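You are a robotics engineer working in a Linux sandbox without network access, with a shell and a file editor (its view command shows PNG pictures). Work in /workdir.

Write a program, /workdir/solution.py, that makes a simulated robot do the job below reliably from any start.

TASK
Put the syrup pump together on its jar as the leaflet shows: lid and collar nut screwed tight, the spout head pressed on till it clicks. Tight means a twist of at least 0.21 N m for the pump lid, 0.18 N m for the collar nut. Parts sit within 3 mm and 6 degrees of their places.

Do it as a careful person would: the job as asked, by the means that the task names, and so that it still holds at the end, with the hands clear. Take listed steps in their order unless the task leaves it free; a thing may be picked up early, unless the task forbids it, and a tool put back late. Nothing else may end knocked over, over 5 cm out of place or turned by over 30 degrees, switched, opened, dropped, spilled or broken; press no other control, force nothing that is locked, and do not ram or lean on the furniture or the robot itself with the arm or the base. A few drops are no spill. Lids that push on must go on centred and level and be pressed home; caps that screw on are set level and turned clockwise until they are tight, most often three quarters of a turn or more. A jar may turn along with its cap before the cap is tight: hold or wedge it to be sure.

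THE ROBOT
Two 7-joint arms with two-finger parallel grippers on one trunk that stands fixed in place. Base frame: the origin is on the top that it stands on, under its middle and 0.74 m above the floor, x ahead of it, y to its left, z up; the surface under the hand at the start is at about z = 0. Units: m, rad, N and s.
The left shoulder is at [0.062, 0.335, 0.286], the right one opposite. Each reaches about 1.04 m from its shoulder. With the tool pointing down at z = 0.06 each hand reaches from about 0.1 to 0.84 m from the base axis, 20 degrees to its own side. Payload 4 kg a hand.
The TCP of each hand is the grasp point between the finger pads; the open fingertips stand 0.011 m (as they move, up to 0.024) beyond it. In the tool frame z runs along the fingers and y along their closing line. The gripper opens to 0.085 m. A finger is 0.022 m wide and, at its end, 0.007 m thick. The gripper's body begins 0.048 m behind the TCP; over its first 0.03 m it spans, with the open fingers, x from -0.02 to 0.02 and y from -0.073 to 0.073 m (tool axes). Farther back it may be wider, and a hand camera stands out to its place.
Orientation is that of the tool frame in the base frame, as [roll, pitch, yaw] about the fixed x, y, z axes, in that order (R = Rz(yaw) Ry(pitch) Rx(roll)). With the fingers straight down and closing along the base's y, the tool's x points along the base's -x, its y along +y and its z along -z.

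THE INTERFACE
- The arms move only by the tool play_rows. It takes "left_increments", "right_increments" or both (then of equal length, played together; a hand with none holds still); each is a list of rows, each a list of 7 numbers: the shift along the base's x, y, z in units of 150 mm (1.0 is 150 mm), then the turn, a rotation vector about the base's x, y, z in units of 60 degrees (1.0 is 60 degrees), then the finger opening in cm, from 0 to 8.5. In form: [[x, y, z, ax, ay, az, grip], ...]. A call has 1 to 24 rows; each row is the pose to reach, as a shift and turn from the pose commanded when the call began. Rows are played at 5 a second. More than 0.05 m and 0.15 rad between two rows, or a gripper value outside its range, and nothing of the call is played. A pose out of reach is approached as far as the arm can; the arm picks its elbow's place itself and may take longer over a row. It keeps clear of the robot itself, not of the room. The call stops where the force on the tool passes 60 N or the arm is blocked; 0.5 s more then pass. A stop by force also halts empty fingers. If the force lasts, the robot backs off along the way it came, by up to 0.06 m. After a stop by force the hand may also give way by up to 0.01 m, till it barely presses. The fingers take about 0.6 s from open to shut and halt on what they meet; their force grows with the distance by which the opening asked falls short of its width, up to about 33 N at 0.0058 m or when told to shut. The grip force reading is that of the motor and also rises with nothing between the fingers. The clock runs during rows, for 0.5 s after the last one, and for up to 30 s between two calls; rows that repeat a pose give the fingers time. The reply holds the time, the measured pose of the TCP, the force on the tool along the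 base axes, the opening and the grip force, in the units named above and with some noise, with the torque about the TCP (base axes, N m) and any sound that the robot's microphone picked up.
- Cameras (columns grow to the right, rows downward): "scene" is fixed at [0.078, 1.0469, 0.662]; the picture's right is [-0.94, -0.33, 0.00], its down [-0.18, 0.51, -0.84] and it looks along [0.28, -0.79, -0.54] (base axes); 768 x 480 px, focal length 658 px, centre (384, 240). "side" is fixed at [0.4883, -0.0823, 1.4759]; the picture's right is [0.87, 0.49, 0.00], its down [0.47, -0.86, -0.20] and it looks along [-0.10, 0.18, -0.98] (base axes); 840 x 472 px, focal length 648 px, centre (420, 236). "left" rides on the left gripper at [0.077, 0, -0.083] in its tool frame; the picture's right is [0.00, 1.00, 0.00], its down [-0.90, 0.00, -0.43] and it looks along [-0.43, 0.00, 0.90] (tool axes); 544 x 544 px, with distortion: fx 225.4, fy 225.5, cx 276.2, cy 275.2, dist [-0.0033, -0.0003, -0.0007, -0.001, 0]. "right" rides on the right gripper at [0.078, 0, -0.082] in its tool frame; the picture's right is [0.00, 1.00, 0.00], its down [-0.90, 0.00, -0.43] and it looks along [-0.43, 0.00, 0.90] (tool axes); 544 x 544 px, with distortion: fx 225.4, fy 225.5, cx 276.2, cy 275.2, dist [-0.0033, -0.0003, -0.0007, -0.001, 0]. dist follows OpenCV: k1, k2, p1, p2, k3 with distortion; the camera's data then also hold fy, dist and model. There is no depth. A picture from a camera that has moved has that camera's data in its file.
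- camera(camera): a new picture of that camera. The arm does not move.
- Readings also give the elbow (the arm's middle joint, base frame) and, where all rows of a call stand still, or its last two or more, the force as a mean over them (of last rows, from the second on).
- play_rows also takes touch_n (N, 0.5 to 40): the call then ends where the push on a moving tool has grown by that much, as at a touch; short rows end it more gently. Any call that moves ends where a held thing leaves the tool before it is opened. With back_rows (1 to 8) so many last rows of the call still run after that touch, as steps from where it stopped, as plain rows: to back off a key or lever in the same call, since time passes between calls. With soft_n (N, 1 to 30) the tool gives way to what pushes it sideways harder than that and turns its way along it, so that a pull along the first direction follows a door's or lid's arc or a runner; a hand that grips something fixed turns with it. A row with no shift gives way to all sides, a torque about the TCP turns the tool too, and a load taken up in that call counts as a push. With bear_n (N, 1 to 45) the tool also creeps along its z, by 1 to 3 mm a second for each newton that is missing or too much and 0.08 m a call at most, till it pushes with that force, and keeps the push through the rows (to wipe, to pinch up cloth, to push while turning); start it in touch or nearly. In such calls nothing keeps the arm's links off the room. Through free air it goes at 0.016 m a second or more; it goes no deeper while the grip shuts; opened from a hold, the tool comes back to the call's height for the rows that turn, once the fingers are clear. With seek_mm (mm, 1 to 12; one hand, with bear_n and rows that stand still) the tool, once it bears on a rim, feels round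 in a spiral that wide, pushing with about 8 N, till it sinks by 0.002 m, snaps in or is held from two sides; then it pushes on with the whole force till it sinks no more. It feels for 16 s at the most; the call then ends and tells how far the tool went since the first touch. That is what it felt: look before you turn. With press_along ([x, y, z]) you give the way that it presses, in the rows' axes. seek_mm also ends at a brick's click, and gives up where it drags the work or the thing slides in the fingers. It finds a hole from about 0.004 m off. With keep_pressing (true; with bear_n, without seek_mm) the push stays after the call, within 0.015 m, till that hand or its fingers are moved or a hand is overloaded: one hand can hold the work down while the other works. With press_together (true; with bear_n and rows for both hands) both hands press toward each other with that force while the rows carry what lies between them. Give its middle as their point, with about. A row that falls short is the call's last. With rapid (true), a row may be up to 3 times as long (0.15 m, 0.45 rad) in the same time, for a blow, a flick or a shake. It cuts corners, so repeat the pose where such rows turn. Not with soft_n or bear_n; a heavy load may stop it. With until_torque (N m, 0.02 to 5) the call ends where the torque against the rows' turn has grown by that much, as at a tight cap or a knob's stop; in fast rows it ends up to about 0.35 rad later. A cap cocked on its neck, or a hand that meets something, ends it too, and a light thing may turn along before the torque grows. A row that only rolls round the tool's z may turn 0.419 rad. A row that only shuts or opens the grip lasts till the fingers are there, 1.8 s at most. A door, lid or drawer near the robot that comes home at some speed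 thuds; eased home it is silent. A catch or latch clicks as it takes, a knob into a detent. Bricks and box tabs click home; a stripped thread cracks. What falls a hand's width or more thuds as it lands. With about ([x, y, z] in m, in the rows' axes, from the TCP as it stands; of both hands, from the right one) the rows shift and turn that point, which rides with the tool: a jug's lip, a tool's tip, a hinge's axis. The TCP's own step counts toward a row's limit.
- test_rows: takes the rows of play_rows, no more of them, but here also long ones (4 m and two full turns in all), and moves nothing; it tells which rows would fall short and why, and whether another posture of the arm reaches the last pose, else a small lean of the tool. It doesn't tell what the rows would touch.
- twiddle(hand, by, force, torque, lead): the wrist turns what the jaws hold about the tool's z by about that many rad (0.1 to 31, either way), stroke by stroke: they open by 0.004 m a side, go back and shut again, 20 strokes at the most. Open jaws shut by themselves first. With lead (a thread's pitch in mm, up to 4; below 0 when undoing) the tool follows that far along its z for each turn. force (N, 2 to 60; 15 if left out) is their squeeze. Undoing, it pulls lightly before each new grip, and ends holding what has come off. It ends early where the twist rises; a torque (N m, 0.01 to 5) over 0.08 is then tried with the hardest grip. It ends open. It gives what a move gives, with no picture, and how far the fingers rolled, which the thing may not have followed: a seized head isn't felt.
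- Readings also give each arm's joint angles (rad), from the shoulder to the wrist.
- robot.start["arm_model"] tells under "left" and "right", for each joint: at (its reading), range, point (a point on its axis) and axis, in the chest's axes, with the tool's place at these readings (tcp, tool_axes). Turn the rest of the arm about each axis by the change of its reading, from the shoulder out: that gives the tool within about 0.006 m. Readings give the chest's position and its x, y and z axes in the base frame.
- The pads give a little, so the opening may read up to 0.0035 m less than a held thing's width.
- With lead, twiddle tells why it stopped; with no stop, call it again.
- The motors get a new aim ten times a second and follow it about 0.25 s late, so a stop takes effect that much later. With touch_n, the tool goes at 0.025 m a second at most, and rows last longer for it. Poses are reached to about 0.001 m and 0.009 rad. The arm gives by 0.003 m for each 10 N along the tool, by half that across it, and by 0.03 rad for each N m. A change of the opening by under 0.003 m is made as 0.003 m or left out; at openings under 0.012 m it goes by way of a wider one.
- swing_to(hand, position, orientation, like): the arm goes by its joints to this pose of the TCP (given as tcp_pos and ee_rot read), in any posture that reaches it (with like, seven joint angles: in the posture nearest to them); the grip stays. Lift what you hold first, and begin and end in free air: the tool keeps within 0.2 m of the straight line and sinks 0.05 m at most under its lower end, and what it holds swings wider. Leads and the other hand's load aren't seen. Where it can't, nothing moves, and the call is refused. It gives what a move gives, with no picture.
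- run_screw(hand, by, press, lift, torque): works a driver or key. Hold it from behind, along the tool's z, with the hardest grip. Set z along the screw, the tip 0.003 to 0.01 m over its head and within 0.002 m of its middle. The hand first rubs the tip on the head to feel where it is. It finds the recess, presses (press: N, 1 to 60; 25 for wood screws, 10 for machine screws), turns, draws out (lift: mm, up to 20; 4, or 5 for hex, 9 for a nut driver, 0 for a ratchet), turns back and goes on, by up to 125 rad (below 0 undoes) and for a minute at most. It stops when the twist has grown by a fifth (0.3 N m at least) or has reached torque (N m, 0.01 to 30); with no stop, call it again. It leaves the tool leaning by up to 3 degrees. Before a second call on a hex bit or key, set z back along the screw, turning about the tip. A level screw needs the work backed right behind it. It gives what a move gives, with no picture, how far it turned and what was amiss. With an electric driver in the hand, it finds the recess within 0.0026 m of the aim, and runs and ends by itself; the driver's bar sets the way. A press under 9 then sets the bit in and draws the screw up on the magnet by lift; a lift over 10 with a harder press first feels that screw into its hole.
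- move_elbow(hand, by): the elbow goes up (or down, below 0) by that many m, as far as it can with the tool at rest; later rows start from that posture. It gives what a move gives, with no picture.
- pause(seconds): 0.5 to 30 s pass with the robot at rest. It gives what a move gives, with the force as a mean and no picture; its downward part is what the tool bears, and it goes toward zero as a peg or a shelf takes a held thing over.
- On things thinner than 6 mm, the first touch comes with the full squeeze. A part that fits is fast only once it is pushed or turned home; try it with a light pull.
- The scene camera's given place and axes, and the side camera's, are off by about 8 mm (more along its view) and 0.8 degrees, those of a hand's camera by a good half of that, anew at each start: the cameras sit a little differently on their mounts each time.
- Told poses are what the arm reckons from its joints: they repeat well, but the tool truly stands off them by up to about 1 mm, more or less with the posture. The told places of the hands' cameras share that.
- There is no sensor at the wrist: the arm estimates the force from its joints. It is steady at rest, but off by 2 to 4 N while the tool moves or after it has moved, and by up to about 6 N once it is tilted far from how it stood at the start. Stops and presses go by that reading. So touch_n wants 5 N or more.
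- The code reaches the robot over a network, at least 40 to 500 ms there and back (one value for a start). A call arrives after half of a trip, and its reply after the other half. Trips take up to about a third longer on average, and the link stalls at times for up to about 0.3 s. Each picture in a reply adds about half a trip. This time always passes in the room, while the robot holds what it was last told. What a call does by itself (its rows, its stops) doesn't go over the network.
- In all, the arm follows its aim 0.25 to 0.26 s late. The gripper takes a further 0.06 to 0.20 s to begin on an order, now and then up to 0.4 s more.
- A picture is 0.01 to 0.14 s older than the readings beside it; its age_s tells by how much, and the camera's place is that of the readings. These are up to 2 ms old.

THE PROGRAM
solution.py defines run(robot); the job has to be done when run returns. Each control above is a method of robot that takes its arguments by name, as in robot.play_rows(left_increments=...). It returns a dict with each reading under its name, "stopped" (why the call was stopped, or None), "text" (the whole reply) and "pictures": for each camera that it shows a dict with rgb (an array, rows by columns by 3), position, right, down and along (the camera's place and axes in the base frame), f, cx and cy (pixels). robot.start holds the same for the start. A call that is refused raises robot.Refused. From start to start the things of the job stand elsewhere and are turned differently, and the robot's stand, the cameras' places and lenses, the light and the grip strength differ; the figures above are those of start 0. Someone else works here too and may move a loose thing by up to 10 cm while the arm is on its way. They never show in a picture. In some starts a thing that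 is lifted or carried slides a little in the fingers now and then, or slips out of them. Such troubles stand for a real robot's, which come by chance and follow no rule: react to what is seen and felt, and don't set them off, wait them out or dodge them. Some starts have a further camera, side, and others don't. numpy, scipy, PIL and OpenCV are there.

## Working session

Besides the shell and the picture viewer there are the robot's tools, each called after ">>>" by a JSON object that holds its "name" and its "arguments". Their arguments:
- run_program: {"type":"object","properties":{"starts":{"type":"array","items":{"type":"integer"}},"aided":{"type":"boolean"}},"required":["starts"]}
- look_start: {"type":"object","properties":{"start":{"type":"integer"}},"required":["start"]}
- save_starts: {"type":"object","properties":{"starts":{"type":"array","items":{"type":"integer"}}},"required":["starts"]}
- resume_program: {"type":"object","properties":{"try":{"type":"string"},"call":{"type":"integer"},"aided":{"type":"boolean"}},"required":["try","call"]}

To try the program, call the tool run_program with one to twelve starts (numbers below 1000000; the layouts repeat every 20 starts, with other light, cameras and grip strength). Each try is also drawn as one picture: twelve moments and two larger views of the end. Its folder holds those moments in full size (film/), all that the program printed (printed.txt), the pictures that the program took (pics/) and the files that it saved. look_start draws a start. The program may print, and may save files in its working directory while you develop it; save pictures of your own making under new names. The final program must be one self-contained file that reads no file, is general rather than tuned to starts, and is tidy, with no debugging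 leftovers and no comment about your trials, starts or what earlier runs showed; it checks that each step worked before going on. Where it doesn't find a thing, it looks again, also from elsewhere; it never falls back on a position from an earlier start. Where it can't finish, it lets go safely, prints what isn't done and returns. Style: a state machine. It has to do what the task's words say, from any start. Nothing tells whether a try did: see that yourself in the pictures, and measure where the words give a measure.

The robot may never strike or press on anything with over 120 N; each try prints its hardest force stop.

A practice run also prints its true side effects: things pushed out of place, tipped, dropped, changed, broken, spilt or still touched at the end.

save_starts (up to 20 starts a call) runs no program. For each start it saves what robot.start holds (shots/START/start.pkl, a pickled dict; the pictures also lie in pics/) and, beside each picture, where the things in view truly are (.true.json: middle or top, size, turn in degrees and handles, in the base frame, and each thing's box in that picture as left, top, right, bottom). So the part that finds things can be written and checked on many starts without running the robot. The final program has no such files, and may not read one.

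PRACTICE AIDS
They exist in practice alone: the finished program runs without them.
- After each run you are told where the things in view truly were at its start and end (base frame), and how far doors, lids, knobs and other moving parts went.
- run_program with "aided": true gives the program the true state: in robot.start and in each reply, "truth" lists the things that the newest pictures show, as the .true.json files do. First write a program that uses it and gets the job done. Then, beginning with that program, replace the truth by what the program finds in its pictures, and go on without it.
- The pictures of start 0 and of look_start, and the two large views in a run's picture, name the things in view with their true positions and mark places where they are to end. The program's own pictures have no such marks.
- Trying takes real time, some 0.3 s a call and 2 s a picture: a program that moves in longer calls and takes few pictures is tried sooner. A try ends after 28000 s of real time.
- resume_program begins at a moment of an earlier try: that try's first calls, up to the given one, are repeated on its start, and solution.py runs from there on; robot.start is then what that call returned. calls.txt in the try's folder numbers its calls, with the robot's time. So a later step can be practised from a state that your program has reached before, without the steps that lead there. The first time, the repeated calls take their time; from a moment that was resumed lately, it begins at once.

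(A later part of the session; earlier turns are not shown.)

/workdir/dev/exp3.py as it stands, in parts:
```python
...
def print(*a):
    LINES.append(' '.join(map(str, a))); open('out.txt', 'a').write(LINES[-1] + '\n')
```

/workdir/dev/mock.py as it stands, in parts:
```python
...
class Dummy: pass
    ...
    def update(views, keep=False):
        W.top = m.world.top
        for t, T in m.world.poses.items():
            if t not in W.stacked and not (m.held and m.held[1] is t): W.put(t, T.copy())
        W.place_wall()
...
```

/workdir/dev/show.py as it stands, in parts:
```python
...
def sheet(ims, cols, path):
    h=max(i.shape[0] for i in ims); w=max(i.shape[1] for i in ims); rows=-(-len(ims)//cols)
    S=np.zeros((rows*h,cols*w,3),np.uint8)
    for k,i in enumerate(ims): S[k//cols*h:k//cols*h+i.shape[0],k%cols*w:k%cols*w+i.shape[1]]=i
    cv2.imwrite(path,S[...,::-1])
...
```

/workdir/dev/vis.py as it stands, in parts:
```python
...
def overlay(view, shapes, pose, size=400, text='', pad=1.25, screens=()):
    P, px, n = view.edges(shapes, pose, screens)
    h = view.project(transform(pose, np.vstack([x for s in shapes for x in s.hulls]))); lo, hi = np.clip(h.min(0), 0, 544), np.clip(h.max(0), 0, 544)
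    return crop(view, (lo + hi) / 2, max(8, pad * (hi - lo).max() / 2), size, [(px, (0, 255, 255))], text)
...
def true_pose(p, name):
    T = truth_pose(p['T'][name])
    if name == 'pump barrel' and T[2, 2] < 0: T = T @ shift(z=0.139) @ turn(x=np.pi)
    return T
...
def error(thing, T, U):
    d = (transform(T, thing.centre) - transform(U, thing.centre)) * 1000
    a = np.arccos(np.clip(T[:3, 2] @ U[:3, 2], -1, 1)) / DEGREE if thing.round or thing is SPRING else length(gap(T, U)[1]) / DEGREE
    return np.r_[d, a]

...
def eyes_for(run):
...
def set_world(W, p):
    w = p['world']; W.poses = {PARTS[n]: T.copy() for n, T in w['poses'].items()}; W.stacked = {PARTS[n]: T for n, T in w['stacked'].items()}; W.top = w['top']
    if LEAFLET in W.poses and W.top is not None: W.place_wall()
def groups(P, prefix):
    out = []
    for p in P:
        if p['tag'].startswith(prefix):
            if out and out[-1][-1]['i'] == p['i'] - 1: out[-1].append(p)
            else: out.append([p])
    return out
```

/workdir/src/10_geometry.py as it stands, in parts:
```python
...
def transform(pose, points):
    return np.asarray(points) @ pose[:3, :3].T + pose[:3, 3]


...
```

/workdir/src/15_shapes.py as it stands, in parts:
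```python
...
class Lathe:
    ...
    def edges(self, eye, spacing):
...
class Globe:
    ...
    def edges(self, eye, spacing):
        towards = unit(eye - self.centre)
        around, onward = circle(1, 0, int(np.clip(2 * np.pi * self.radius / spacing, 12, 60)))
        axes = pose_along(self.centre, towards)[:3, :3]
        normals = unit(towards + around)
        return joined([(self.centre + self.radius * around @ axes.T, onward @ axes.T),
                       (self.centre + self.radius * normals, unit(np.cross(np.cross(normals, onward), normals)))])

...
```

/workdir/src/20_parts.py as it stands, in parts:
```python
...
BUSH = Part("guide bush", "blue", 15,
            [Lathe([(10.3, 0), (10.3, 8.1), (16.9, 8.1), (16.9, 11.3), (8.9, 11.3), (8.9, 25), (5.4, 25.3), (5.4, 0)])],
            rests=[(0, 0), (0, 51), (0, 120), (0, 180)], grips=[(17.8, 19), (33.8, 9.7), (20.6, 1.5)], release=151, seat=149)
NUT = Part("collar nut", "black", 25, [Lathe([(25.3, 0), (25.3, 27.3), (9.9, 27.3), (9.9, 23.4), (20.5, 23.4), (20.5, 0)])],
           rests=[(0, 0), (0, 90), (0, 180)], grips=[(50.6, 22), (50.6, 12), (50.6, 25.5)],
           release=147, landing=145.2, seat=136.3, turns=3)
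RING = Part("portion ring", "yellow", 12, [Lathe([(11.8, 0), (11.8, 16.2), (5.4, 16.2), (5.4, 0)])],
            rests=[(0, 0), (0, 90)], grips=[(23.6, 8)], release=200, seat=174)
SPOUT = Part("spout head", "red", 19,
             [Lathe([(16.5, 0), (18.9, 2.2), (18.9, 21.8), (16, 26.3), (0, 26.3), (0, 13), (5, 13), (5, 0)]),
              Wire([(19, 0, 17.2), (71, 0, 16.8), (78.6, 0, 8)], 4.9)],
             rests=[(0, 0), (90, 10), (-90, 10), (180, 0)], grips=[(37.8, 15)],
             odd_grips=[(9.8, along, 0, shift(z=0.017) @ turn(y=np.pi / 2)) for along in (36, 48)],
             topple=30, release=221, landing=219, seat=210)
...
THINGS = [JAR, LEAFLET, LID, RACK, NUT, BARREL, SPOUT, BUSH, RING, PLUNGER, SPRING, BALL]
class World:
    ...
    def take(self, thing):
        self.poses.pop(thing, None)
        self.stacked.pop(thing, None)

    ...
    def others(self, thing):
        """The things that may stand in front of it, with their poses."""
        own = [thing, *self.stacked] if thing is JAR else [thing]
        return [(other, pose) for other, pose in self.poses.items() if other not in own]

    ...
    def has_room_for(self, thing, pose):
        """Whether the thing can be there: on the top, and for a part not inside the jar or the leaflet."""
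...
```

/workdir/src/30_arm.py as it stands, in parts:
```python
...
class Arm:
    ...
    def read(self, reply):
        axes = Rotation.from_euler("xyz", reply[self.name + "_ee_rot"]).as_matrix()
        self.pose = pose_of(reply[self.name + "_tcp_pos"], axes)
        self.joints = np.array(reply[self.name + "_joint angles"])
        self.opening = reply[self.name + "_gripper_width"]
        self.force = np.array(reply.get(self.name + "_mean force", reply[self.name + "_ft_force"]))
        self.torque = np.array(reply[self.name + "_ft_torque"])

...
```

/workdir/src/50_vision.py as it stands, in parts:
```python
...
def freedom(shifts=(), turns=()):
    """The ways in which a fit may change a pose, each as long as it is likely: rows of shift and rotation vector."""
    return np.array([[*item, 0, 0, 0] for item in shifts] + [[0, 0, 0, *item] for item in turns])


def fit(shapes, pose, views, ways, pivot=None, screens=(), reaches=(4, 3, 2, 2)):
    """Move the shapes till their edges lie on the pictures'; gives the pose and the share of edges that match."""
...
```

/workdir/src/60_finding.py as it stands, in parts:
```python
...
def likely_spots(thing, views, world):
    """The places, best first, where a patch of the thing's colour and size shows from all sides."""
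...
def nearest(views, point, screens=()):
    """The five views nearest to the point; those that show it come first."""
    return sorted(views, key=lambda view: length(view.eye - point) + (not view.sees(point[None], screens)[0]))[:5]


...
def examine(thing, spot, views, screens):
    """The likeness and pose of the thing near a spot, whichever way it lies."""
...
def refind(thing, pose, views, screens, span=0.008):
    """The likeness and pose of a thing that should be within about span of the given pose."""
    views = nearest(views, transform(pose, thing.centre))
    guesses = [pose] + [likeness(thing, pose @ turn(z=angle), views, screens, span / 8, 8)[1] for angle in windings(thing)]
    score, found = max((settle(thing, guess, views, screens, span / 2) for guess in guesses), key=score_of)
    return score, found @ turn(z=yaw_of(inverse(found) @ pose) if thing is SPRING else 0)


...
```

View /workdir/view/s.png

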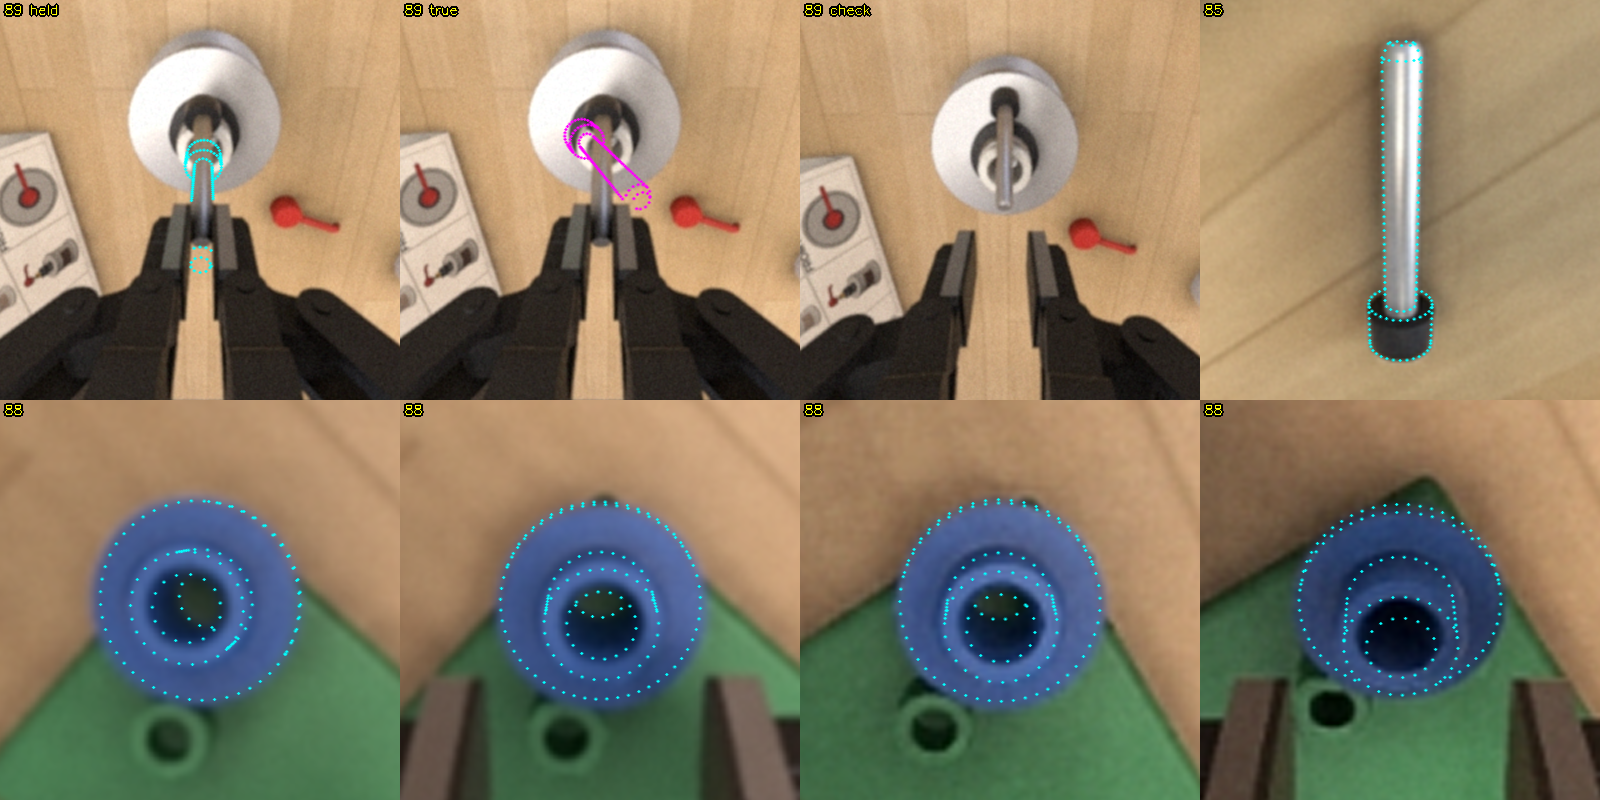

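```bash
cd /workdir && export OMP_NUM_THREADS=1 && cat > /tmp/t.py <<'EOF'
exec(open('/workdir/dev/vis.py').read())
def both(th,T,V,W,idx):
    spot=np.r_[transform(T,th.centre)[:2],max(0,transform(T,th.corners)[:,2].min())]; keep=th.rests; out=[]
    for i in idx:
        th.rests=[keep[i]]; s,X=examine(th,spot,V,W.others(th)); m=fit(th.shapes,X,V,freedom(0.0003*np.eye(3)),None,W.others(th),(2,))[1]; out.append(f'{s:.2f} m{m:.2f} z{1000*transform(X,th.corners)[:,2].min():.1f}')
    th.rests=keep; return ' / '.join(out)
P,eyes,look=eyes_for('015_start88'); W=eyes.world
for G in groups(P,'approach guide bush'):
  for k in range(len(G)):
    set_world(W,G[k]); V=[look(p) for p in G[:k+1]]; sc,T=eyes.refind(BUSH,V); print('88',k,both(BUSH,T,V,W,(0,3)))
for run in ('015_start84','015_start87','015_start92','015_start94'):
  P,eyes,look=eyes_for(run); W=eyes.world
  for th,idx in ((BUSH,(0,3)),(NUT,(0,2)),(SPOUT,(0,1,2,3))):
    G=groups(P,'approach '+th.name)[0]; o=[]
    for k in range(len(G)):
      set_world(W,G[k]); V=[look(p) for p in G[:k+1]]; sc,T=eyes.refind(th,V); o.append(both(th,T,V,W,idx))
    print(run[9:],th.name,' || '.join(o))
EOF
python3 /tmp/t.py; grep -h -B6 "^ *#[0-9]* t=.*g=" runs/01[345]*/out.txt | grep -v "refind\|twist\|lower" | head -0; python3 - <<'EOF'
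import re,glob
from collections import defaultdict
D=defaultdict(list)
for f in glob.glob('/workdir/runs/01[45]*/out.txt'):
    w=None; st=None
    for l in open(f):
        m=re.match(r' +plan \w+ (.*) cost .* tilt (\d+).* w ([\d.]+)',l)
        if m: w=float(m[3]); name=m[1]
        m=re.match(r'#\d+ t=\d+ (\w+)',l)
        if m: st=m[1]
        m=re.match(r' +#\d+ t=.* w=([\d.]+)',l)
        if m and st=='grip': D[name,w].append(round(1000*(float(m[1])-w),1))
for k in sorted(D): print(k,len(D[k]),sorted(D[k])[:3],sorted(D[k])[-3:])
EOF
```

```text
88 0 0.99 m0.60 z0.2 / 0.89 m0.35 z0.1
88 1 1.03 m0.60 z0.4 / 0.92 m0.31 z0.2
88 0 1.04 m0.41 z8.1 / 1.00 m0.41 z8.1
88 1 1.04 m0.36 z8.2 / 1.01 m0.39 z8.2
88 0 1.04 m0.35 z8.2 / 1.03 m0.43 z8.2
88 1 1.02 m0.29 z8.3 / 1.05 m0.41 z8.4
84 guide bush 0.97 m0.62 z0.1 / 0.89 m0.35 z-0.0 || 0.99 m0.55 z0.3 / 0.90 m0.26 z0.0
84 collar nut 1.01 m0.51 z-0.1 / 0.80 m0.27 z-0.1 || 0.99 m0.56 z0.1 / 0.74 m0.23 z0.1
84 spout head 0.98 m0.55 z-0.1 / 0.68 m0.18 z-0.3 / 0.66 m0.19 z-0.0 / 0.82 m0.29 z-0.1 || 1.04 m0.54 z0.3 / 0.71 m0.18 z-2.1 / 0.74 m0.25 z-3.1 / 0.86 m0.28 z0.1
87 guide bush 1.05 m0.65 z0.0 / 0.93 m0.31 z-0.0 || 1.09 m0.58 z0.1 / 0.97 m0.25 z-0.1
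87 collar nut 0.02 m0.04 z0.1 / 0.02 m0.04 z0.1
87 spout head 1.00 m0.50 z0.0 / 0.64 m0.10 z-0.1 / 0.68 m0.22 z-0.3 / 0.94 m0.39 z-0.0 || 1.01 m0.49 z0.0 / 0.70 m0.13 z-1.9 / 0.73 m0.21 z1.9 / 0.92 m0.33 z-0.2
92 guide bush 1.00 m0.61 z-0.0 / 0.92 m0.27 z-0.0 || 1.02 m0.54 z-0.0 / 0.93 m0.24 z-0.1
92 collar nut 1.06 m0.53 z-0.1 / 0.83 m0.31 z-0.1 || 1.04 m0.53 z-0.1 / 0.81 m0.31 z-0.1
92 spout head 1.06 m0.59 z-0.1 / 0.60 m0.18 z-9.0 / 0.65 m0.13 z1.4 / 1.02 m0.41 z0.0 || 1.08 m0.58 z-0.0 / 0.75 m0.22 z1.7 / 0.64 m0.15 z1.0 / 1.01 m0.35 z-0.1
94 guide bush 1.00 m0.60 z0.0 / 0.86 m0.31 z0.0 || 1.03 m0.61 z0.2 / 0.90 m0.28 z0.1
94 collar nut 0.87 m0.56 z-0.0 / 0.65 m0.29 z-0.0 || 0.91 m0.62 z-0.0 / 0.64 m0.26 z0.0
94 spout head 0.98 m0.50 z0.0 / 0.64 m0.16 z-3.2 / 0.64 m0.16 z-0.6 / 0.84 m0.27 z-0.1 || 0.97 m0.49 z0.0 / 0.70 m0.15 z-1.1 / 0.66 m0.18 z-3.6 / 0.82 m0.27 z0.0
('collar nut', 0.0506) 65 [0.1, 0.2, 0.2] [1.5, 1.5, 1.6]
('guide bush', 0.0178) 25 [-0.5, -0.3, -0.3] [0.3, 0.3, 2.9]
('portion ring', 0.0236) 24 [-0.6, -0.6, -0.4] [13.6, 14.0, 14.1]
('pump barrel', 0.0282) 28 [-14.2, -1.4, -1.4] [-0.1, -0.1, -0.1]
('pump lid', 0.0516) 52 [-25.0, -0.9, -0.8] [0.5, 0.5, 0.6]
('pump plunger', 0.01) 25 [-0.3, -0.1, -0.1] [0.1, 0.1, 0.1]
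('pump spring', 0.0202) 26 [-0.3, -0.3, -0.3] [0.7, 0.7, 0.7]
('spout head', 0.0098) 2 [0.4, 0.6] [0.4, 0.6]
('spout head', 0.0378) 27 [-0.7, -0.4, -0.4] [0.3, 0.3, 0.4]
('valve ball', 0.014) 24 [-0.1, -0.1, -0.1] [0.1, 0.1, 0.1]
```

```bash
cd /workdir && export OMP_NUM_THREADS=1 && cat > /tmp/t.py <<'EOF'
exec(open('/workdir/dev/vis.py').read())
P,eyes,look=eyes_for('015_start88'); W=eyes.world; ims=[]; th=BUSH
for p in [p for p in P if p['tag']=='approach guide bush'][3::2]:
    set_world(W,p); v=look(p); sc,T=eyes.refind(BUSH,[v]); spot=np.r_[transform(T,th.centre)[:2],0.008]; keep=th.rests; th.rests=keep[3:]; s,X=examine(th,spot,[v],W.others(th)); th.rests=keep
    ims+=[overlay(v,BUSH.shapes,X,520,'88',pad=1.15)]
p=[p for p in P if p['tag']=='check guide bush'][0]; v=look(p); ims+=[overlay(v,BUSH.shapes,true_pose(p,'guide bush'),520,'on pump',pad=1.15)]
print(p['T']['guide bush'])
sheet(ims,3,'/workdir/view/s.png')
EOF
python3 /tmp/t.py
```

```text
{'name': 'guide bush', 'centre': [0.274, 0.041, 0.158], 'size': [0.034, 0.034, 0.025], 'yaw': -169.0, 'tilt': 180, 'foot_top_z': [0.145, 0.17]}
```

View /workdir/view/s.png

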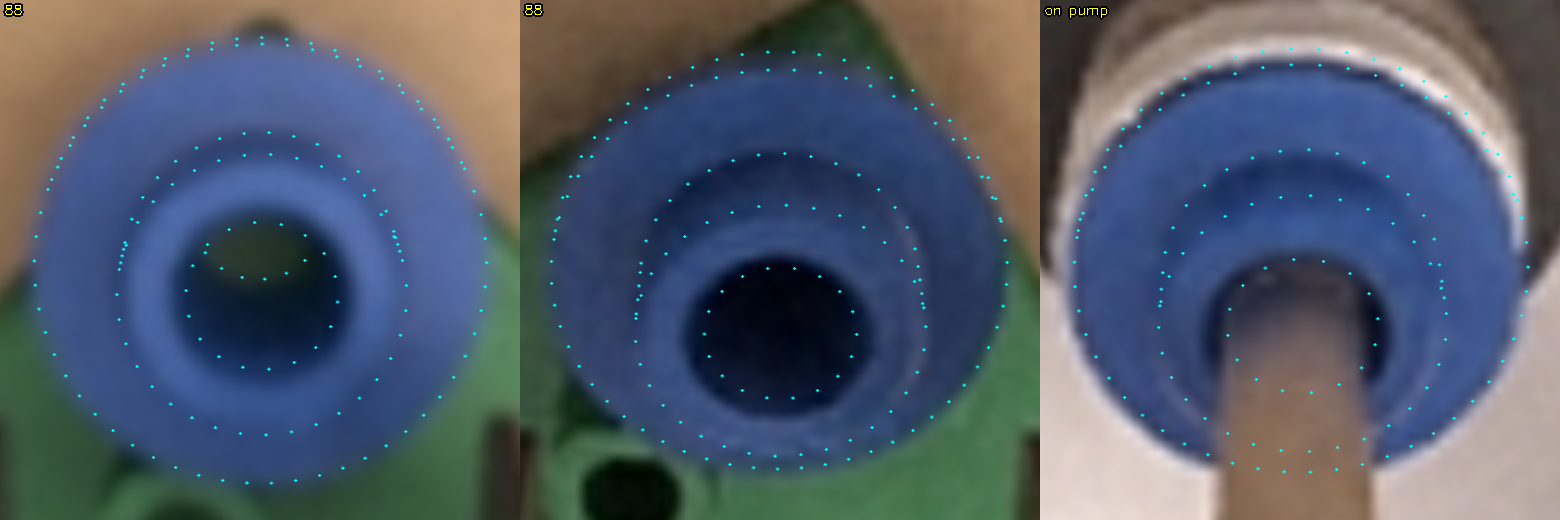

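```bash
cd /workdir && export OMP_NUM_THREADS=1 && cat > /tmp/t.py <<'EOF'
exec(open('/workdir/dev/vis.py').read())
ims=[]
def show(run,tag,th,idx,true=False):
    P,eyes,look=eyes_for(run); W=eyes.world; S=[p for p in P if p['tag']==tag]; print(run,tag,len(S),[p['T'].get(th.name,{}).get('tilt') for p in S])
    for i in idx:
        p=S[i]; set_world(W,p); v=look(p); T=eyes.refind(th,[v])[1] if not true else true_pose(p,th.name)
        ims.append(overlay(v,th.shapes,T,390,f'{run[9:]} {th.name} {p["T"].get(th.name,{}).get("tilt")}',pad=1.15))
show('015_start84','approach portion ring',RING,[-1])
show('013_start70','approach portion ring',RING,[-2,-1])
show('013_start70','check portion ring',RING,[0],True)
show('015_start84','approach spout head',SPOUT,[2,3])
show('015_start92','approach collar nut',NUT,[2,3])
sheet(ims,4,'/workdir/view/s.png')
EOF
python3 /tmp/t.py; grep -h "plan" runs/015_start{84,87,92,94,95,98}/out.txt | grep -v "tilt [01]5* to lean [0-]" | cut -c7-100 | grep -v "barrel"
```

```text
015_start84 approach portion ring 2 [0, 0]
013_start70 approach portion ring 4 [0, 0, 90, 90]
013_start70 check portion ring 1 [180]
015_start84 approach spout head 4 [0, 0, 0, 0]
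015_start92 approach collar nut 8 [0, 0, None, None, 90, 90, 0, 0]
plan left pump lid cost 3.23 tilt 30 to lean 0 w 0.0516 final True cpu 1.2
plan right valve ball cost 3.01 tilt 30 to lean 0 w 0.0140 final True cpu 0.9
plan left collar nut cost 2.17 tilt 30 to lean 0 w 0.0506 final True cpu 1.5
plan right pump plunger cost 4.12 tilt 75 to lean 0 w 0.0100 final True cpu 0.7
plan right pump plunger cost 3.49 tilt 60 to lean 0 w 0.0100 final True cpu 0.8
plan left collar nut cost 3.47 tilt 135 to lean 90 w 0.0506 final False cpu 1.0
plan left collar nut cost 3.45 tilt 30 to lean 0 w 0.0506 final True cpu 0.3
plan left collar nut cost 1.56 tilt 30 to lean 0 w 0.0506 final True cpu 1.4
plan left collar nut cost 4.05 tilt 120 to lean 90 w 0.0506 final False cpu 0.7
plan left collar nut cost 5.66 tilt 60 to lean 0 w 0.0506 final False cpu 0.8
plan left spout head cost 2.66 tilt 30 to lean 0 w 0.0098 final False cpu 2.9
plan left spout head cost 5.87 tilt 45 to lean 0 w 0.0378 final False cpu 0.6
plan left spout head cost 2.43 tilt 30 to lean 0 w 0.0098 final False cpu 3.1
```

View /workdir/view/s.png

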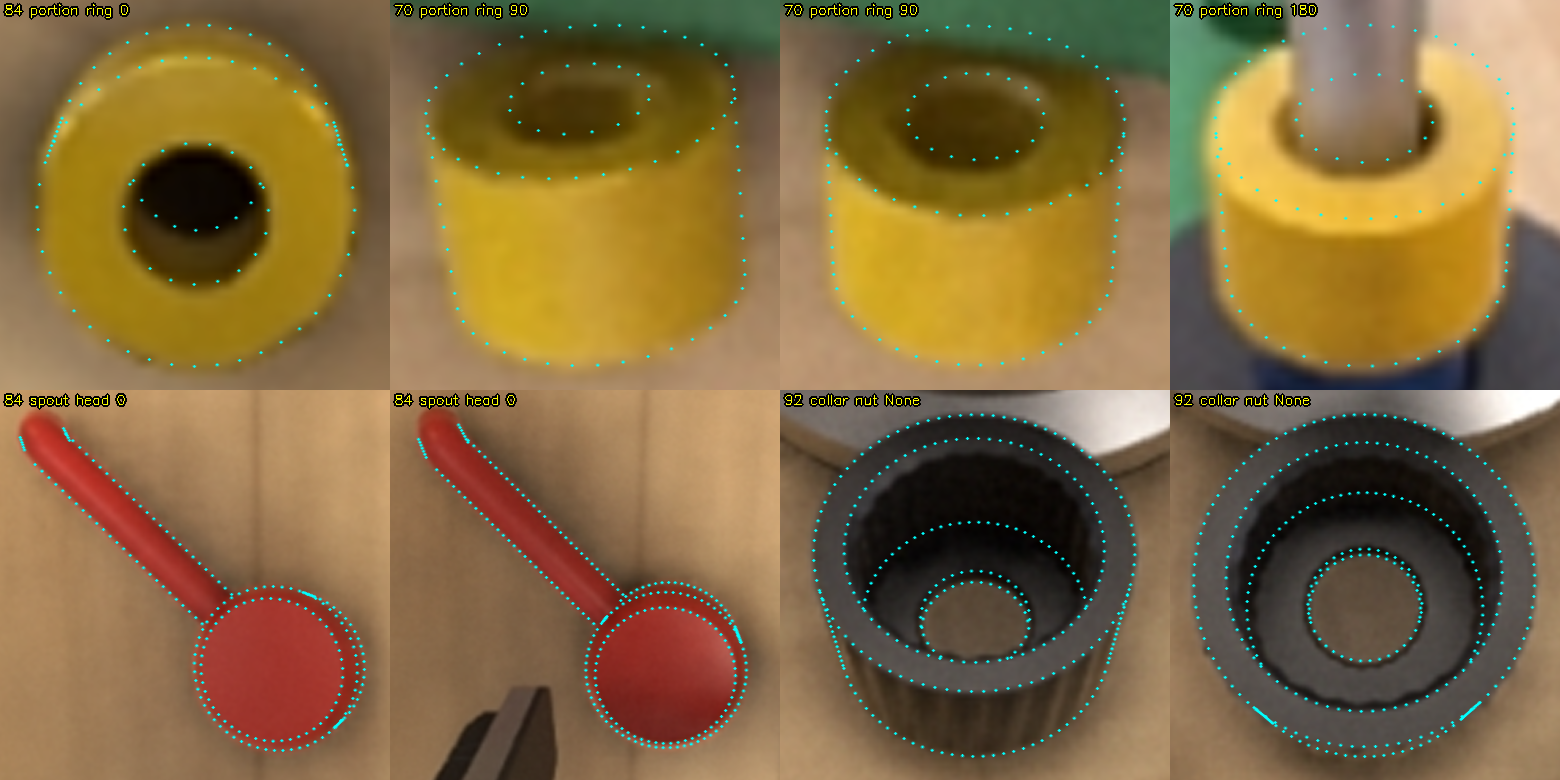

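```bash
cd /workdir && grep -v "top \[\|^       [a-z]* [a-z]* \[.* err .*\|^       leaflet\|^   #\|^       #" runs/015_start90/out.txt | awk '/PRACTICE DROP pump spring/{f=1} /choose pump plunger/{f=0} f' | grep -v "recover\|lift\|release\|refind syrup" | cut -c1-130 | head -50; grep "^       pump spring" runs/015_start90/out.txt | head -6; echo; grep -v "top \[\|^       [a-z]* [a-z]* \[.* err .*\|^       leaflet\|^   #\|^       #" runs/015_start89/out.txt | awk '/PRACTICE DROP pump lid/{f=1} /screw pump lid/{f=0} f' | grep -v "recover\|lift\|release\|refind syrup" | cut -c1-130 | head -30;  grep "^       pump lid" runs/015_start89/out.txt | head -4
```

```text
      PRACTICE DROP pump spring row 2/8 at [260.2 161.7 136.5]
align: a move ended early: practice drop
#162 t=296 survey pump spring
#193 t=361 choose pump spring
      plan left pump spring cost 3.57 tilt 60 to lean 0 w 0.0202 final True cpu 0.6
#193 t=361 approach pump spring
      refind pump spring 0.93 err [ 3.   1.9 -1.4] 4.0deg
#196 t=375 choose pump spring
      plan left pump spring cost 4.37 tilt 75 to lean 0 w 0.0202 final True cpu 0.5
#196 t=375 approach pump spring
      refind pump spring 1.05 err [ 0.4  1.1 -0.7] 0.1deg
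      LIES OTHERWISE pump spring err [ 1.8  1.7 -0.8] 179.2deg
#199 t=379 choose pump spring
      plan right pump spring cost 3.13 tilt 105 to lean 90 w 0.0202 final False cpu 0.7
#199 t=379 approach pump spring
      refind pump spring 0.95 err [ 0.7 -0.3  0.6] 179.8deg
      refind pump spring 1.03 err [ 0.1 -0.4  1.8] 179.2deg
#208 t=398 grip pump spring
#212 t=404 set_down pump spring
      lower #218 t=418.6 p=[0.4601, -0.1712, 0.0301] yaw=-1.574 q7=-1.299 F=[-1.5, -0.3, 1.0] T=[-0.03, 0.04, 0.15] w=0.0199 g=36.
#222 t=425 survey pump spring
#250 t=479 check pump spring
#250 t=479 check_bore pump spring
      bore 1.58
      bore 1.75
check: the pump spring is not in the barrel
#257 t=503 survey pump spring
       pump spring MISSING no truth
#284 t=554 choose pump spring
      plan right pump spring cost 3.13 tilt 105 to lean 90 w 0.0202 final False cpu 0.0
#284 t=554 search pump spring
#324 t=646 choose pump spring
      plan left pump spring cost 4.38 tilt 75 to lean 10 w 0.0202 final False cpu 0.8
#324 t=646 approach pump spring
      refind pump spring 0.50 err [-132.7  399.6  118.1] 110.0deg
      NOT THERE pump spring
approach: the pump spring is not where it was
#328 t=658 survey pump spring
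#356 t=712 choose pump spring
      plan left pump spring cost 4.73 tilt 75 to lean 10 w 0.0202 final False cpu 0.7
#356 t=712 approach pump spring
      refind pump spring 0.45 err [-105.7  429.4  117.5] 7.0deg
      NOT THERE pump spring
approach: the pump spring is not where it was
#360 t=732 survey pump spring
#388 t=788 choose pump spring
      plan left pump spring cost 4.55 tilt 75 to lean 10 w 0.0202 final False cpu 1.0
#388 t=788 approach pump spring
      refind pump spring 0.50 err [-107.4  428.3  118.4] 2.9deg
      NOT THERE pump spring
       pump spring [178.4 114.   -0.4] err [-1.6 -1.  -0.9] 0.0deg
       pump spring [274.1 163.9   7. ] err [-2.5 -1.9 -1.3] 9.9deg
       pump spring [354.  235.9 128.2] err [-102.3  438.1  118.1] 170.5deg
       pump spring MISSING no truth
       pump spring [296.7 203.2 129. ] err [-142.2  391.1  118.6] 110.3deg
       pump spring [361.9 280.3 127.4] err [-102.1  438.2  117.5] 10.0deg

      PRACTICE DROP pump lid row 3/6 at [389.3 173.4 162.6]
align: a move ended early: practice drop
#43 t=83 survey pump lid
      on pump pump lid 0.22 off [ 0.8 -2.9 -1.1] lean 3.2 yaw 0.1 err [  -9.7 -117.1  103.3] 9.1deg
#71 t=139 choose pump lid
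      plan left pump lid cost 7.43 tilt 120 to lean 45 w 0.0025 final False cpu 0.5
#71 t=139 approach pump lid
      refind pump lid -0.04 err [281.7 413.1  31.9] 103.1deg
      NOT THERE pump lid
approach: the pump lid is not where it was
#74 t=161 survey pump lid
      on pump pump lid 0.25 off [-2.5 -2.3 -2.3] lean 5.3 yaw -0.6 err [ -11.7 -117.   102. ] 10.1deg
#102 t=212 choose pump lid
      plan left pump lid cost 7.63 tilt 120 to lean 45 w 0.0025 final False cpu 0.7
#102 t=212 approach pump lid
      refind pump lid -0.04 err [271.9 412.1  31.7] 102.5deg
      NOT THERE pump lid
approach: the pump lid is not where it was
#106 t=240 survey pump lid
      on pump pump lid 0.23 off [ 0.  -3.2 -1.8] lean 3.8 yaw 0.0 err [  -9.9 -117.5  102.5] 9.8deg
       pump lid MISSING no truth
#135 t=296 choose pump lid
      plan left pump lid cost 7.63 tilt 120 to lean 45 w 0.0025 final False cpu 0.0
#135 t=296 search pump lid
      on pump pump lid 0.18 off [-0.8 -2.   1.1] lean 2.9 yaw 0.0 err [ -10.9 -116.5  105.4] 8.9deg
#176 t=397 choose pump lid
      plan left pump lid cost 1.50 tilt 0 to lean 0 w 0.0516 final True cpu 0.9
#176 t=397 approach pump lid
      refind pump lid 1.03 err [-1.  -1.1 -0.7] 12.2deg
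      refind pump lid 0.98 err [-0.8 -1.1 -0.8] 12.2deg
       pump lid [408.9 307.1   0.5] err [-2.1  0.3  0. ] 0.7deg
       pump lid [665.  622.2  56.3] err [279.7 409.5  31.5] 102.8deg
       pump lid [660.7 618.7  56.3] err [275.4 405.9  31.4] 102.8deg
       pump lid MISSING no truth
```

```bash
cd /workdir && export OMP_NUM_THREADS=1 && cat > dev/t_why.py <<'EOF'
exec(open('/workdir/dev/vis.py').read())
ims=[]
for spec in sys.argv[1:]:
    run,name,gi=spec.split(':'); th=[t for t in THINGS if name in t.name][0]
    P,eyes,look=eyes_for(run); W=eyes.world; S=groups(P,'survey')[int(gi)]; V=[look(p) for p in S]; TT={}
    for p in P[S[0]['i']:][::-1]: TT.update(p['T'])
    set_world(W,S[0]); W.take(th); U=true_pose(dict(T=TT),th.name); C=transform(U,th.centre); scr=W.others(th)
    sh=lambda T: fit(th.shapes,T,nearest(V,transform(T,th.centre)),freedom(0.0003*np.eye(3)),None,scr,(2,))[1]
    s,T=refind(th,U,V,scr); print(spec,'true',C,TT[th.name]['tilt'],f'{s:.2f} m{sh(T):.2f}')
    for spot in islice(likely_spots(th,V,W),6):
        s,T=examine(th,spot,V,scr); print('   ',spot,f'{s:.2f}',*(() if not s else (f'm{sh(T):.2f} n{sum(len(v.edges(th.shapes,T,scr)[0]) for v in nearest(V,spot))}',error(th,T,U).round(),W.has_room_for(th,T))))
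    ims+=[overlay(v,th.shapes,U,300,pad=2.5,screens=scr) for v in nearest(V,C)]
sheet(ims,5,'/workdir/view/s.png')
EOF
python3 dev/t_why.py 015_start89:lid:1 015_start90:spring:2 015_start90:spring:1
```

```text
015_start89:lid:1 true [0.39 0.2  0.02] 6 1.04 m0.70
    [0.39 0.2  0.  ] 1.03 m0.49 n818 [-1. -1. -6.  6.] False
    [0.67 0.13 0.  ] 0.58 m0.29 n205 [228. -12.  12. 146.] False
    [0.08 0.69 0.  ] 0.59 m0.40 n297 [-268.  465.   34.   49.] True
    [0.66 0.68 0.  ] 0.48 m0.35 n8 [293. 395.  39.  83.] True
    [-0.08 -0.46  0.  ] 0.33 m0.07 n105 [-509. -684.   32.  109.] False
    [0.44 0.69 0.  ] 0.40 m0.16 n397 [ 30. 475.  35.  57.] True
015_start90:spring:2 true [ 0.46 -0.18  0.01] 90 0.54 m0.21
    [ 0.46 -0.18  0.  ] 0.55 m0.20 n612 [ 0. -4. 12. 90.] True
    [0.39 0.21 0.12] 0.58 m0.11 n727 [-78. 381. 115.  44.] True
    [0.33 0.19 0.12] 0.57 m0.11 n837 [-141.  383.  117.  112.] True
    [0.34 0.25 0.12] 0.61 m0.11 n691 [-112.  437.  119.  178.] True
    [0.3  0.21 0.12] 0.59 m0.11 n848 [-143.  396.  119.  103.] True
    [0.49 0.15 0.  ] 0.49 m0.12 n148 [ 32. 345.  12.  90.] True
015_start90:spring:1 true [0.26 0.15 0.01] 90 0.62 m0.28
    [0.26 0.15 0.  ] 0.64 m0.27 n781 [-3. -2. -1. 10.] True
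    [0.33 0.2  0.12] 0.55 m0.11 n804 [ 63.  55. 119. 175.] True
    [0.39 0.22 0.12] 0.56 m0.11 n793 [124.  47. 118. 118.] True
    [0.34 0.26 0.12] 0.59 m0.11 n695 [ 94. 103. 118.  68.] True
    [0.49 0.15 0.  ] 0.46 m0.09 n143 [234.  10.  12.  90.] True
    [0.39 0.26 0.12] 0.53 m0.11 n717 [124.  90. 116. 165.] True
```

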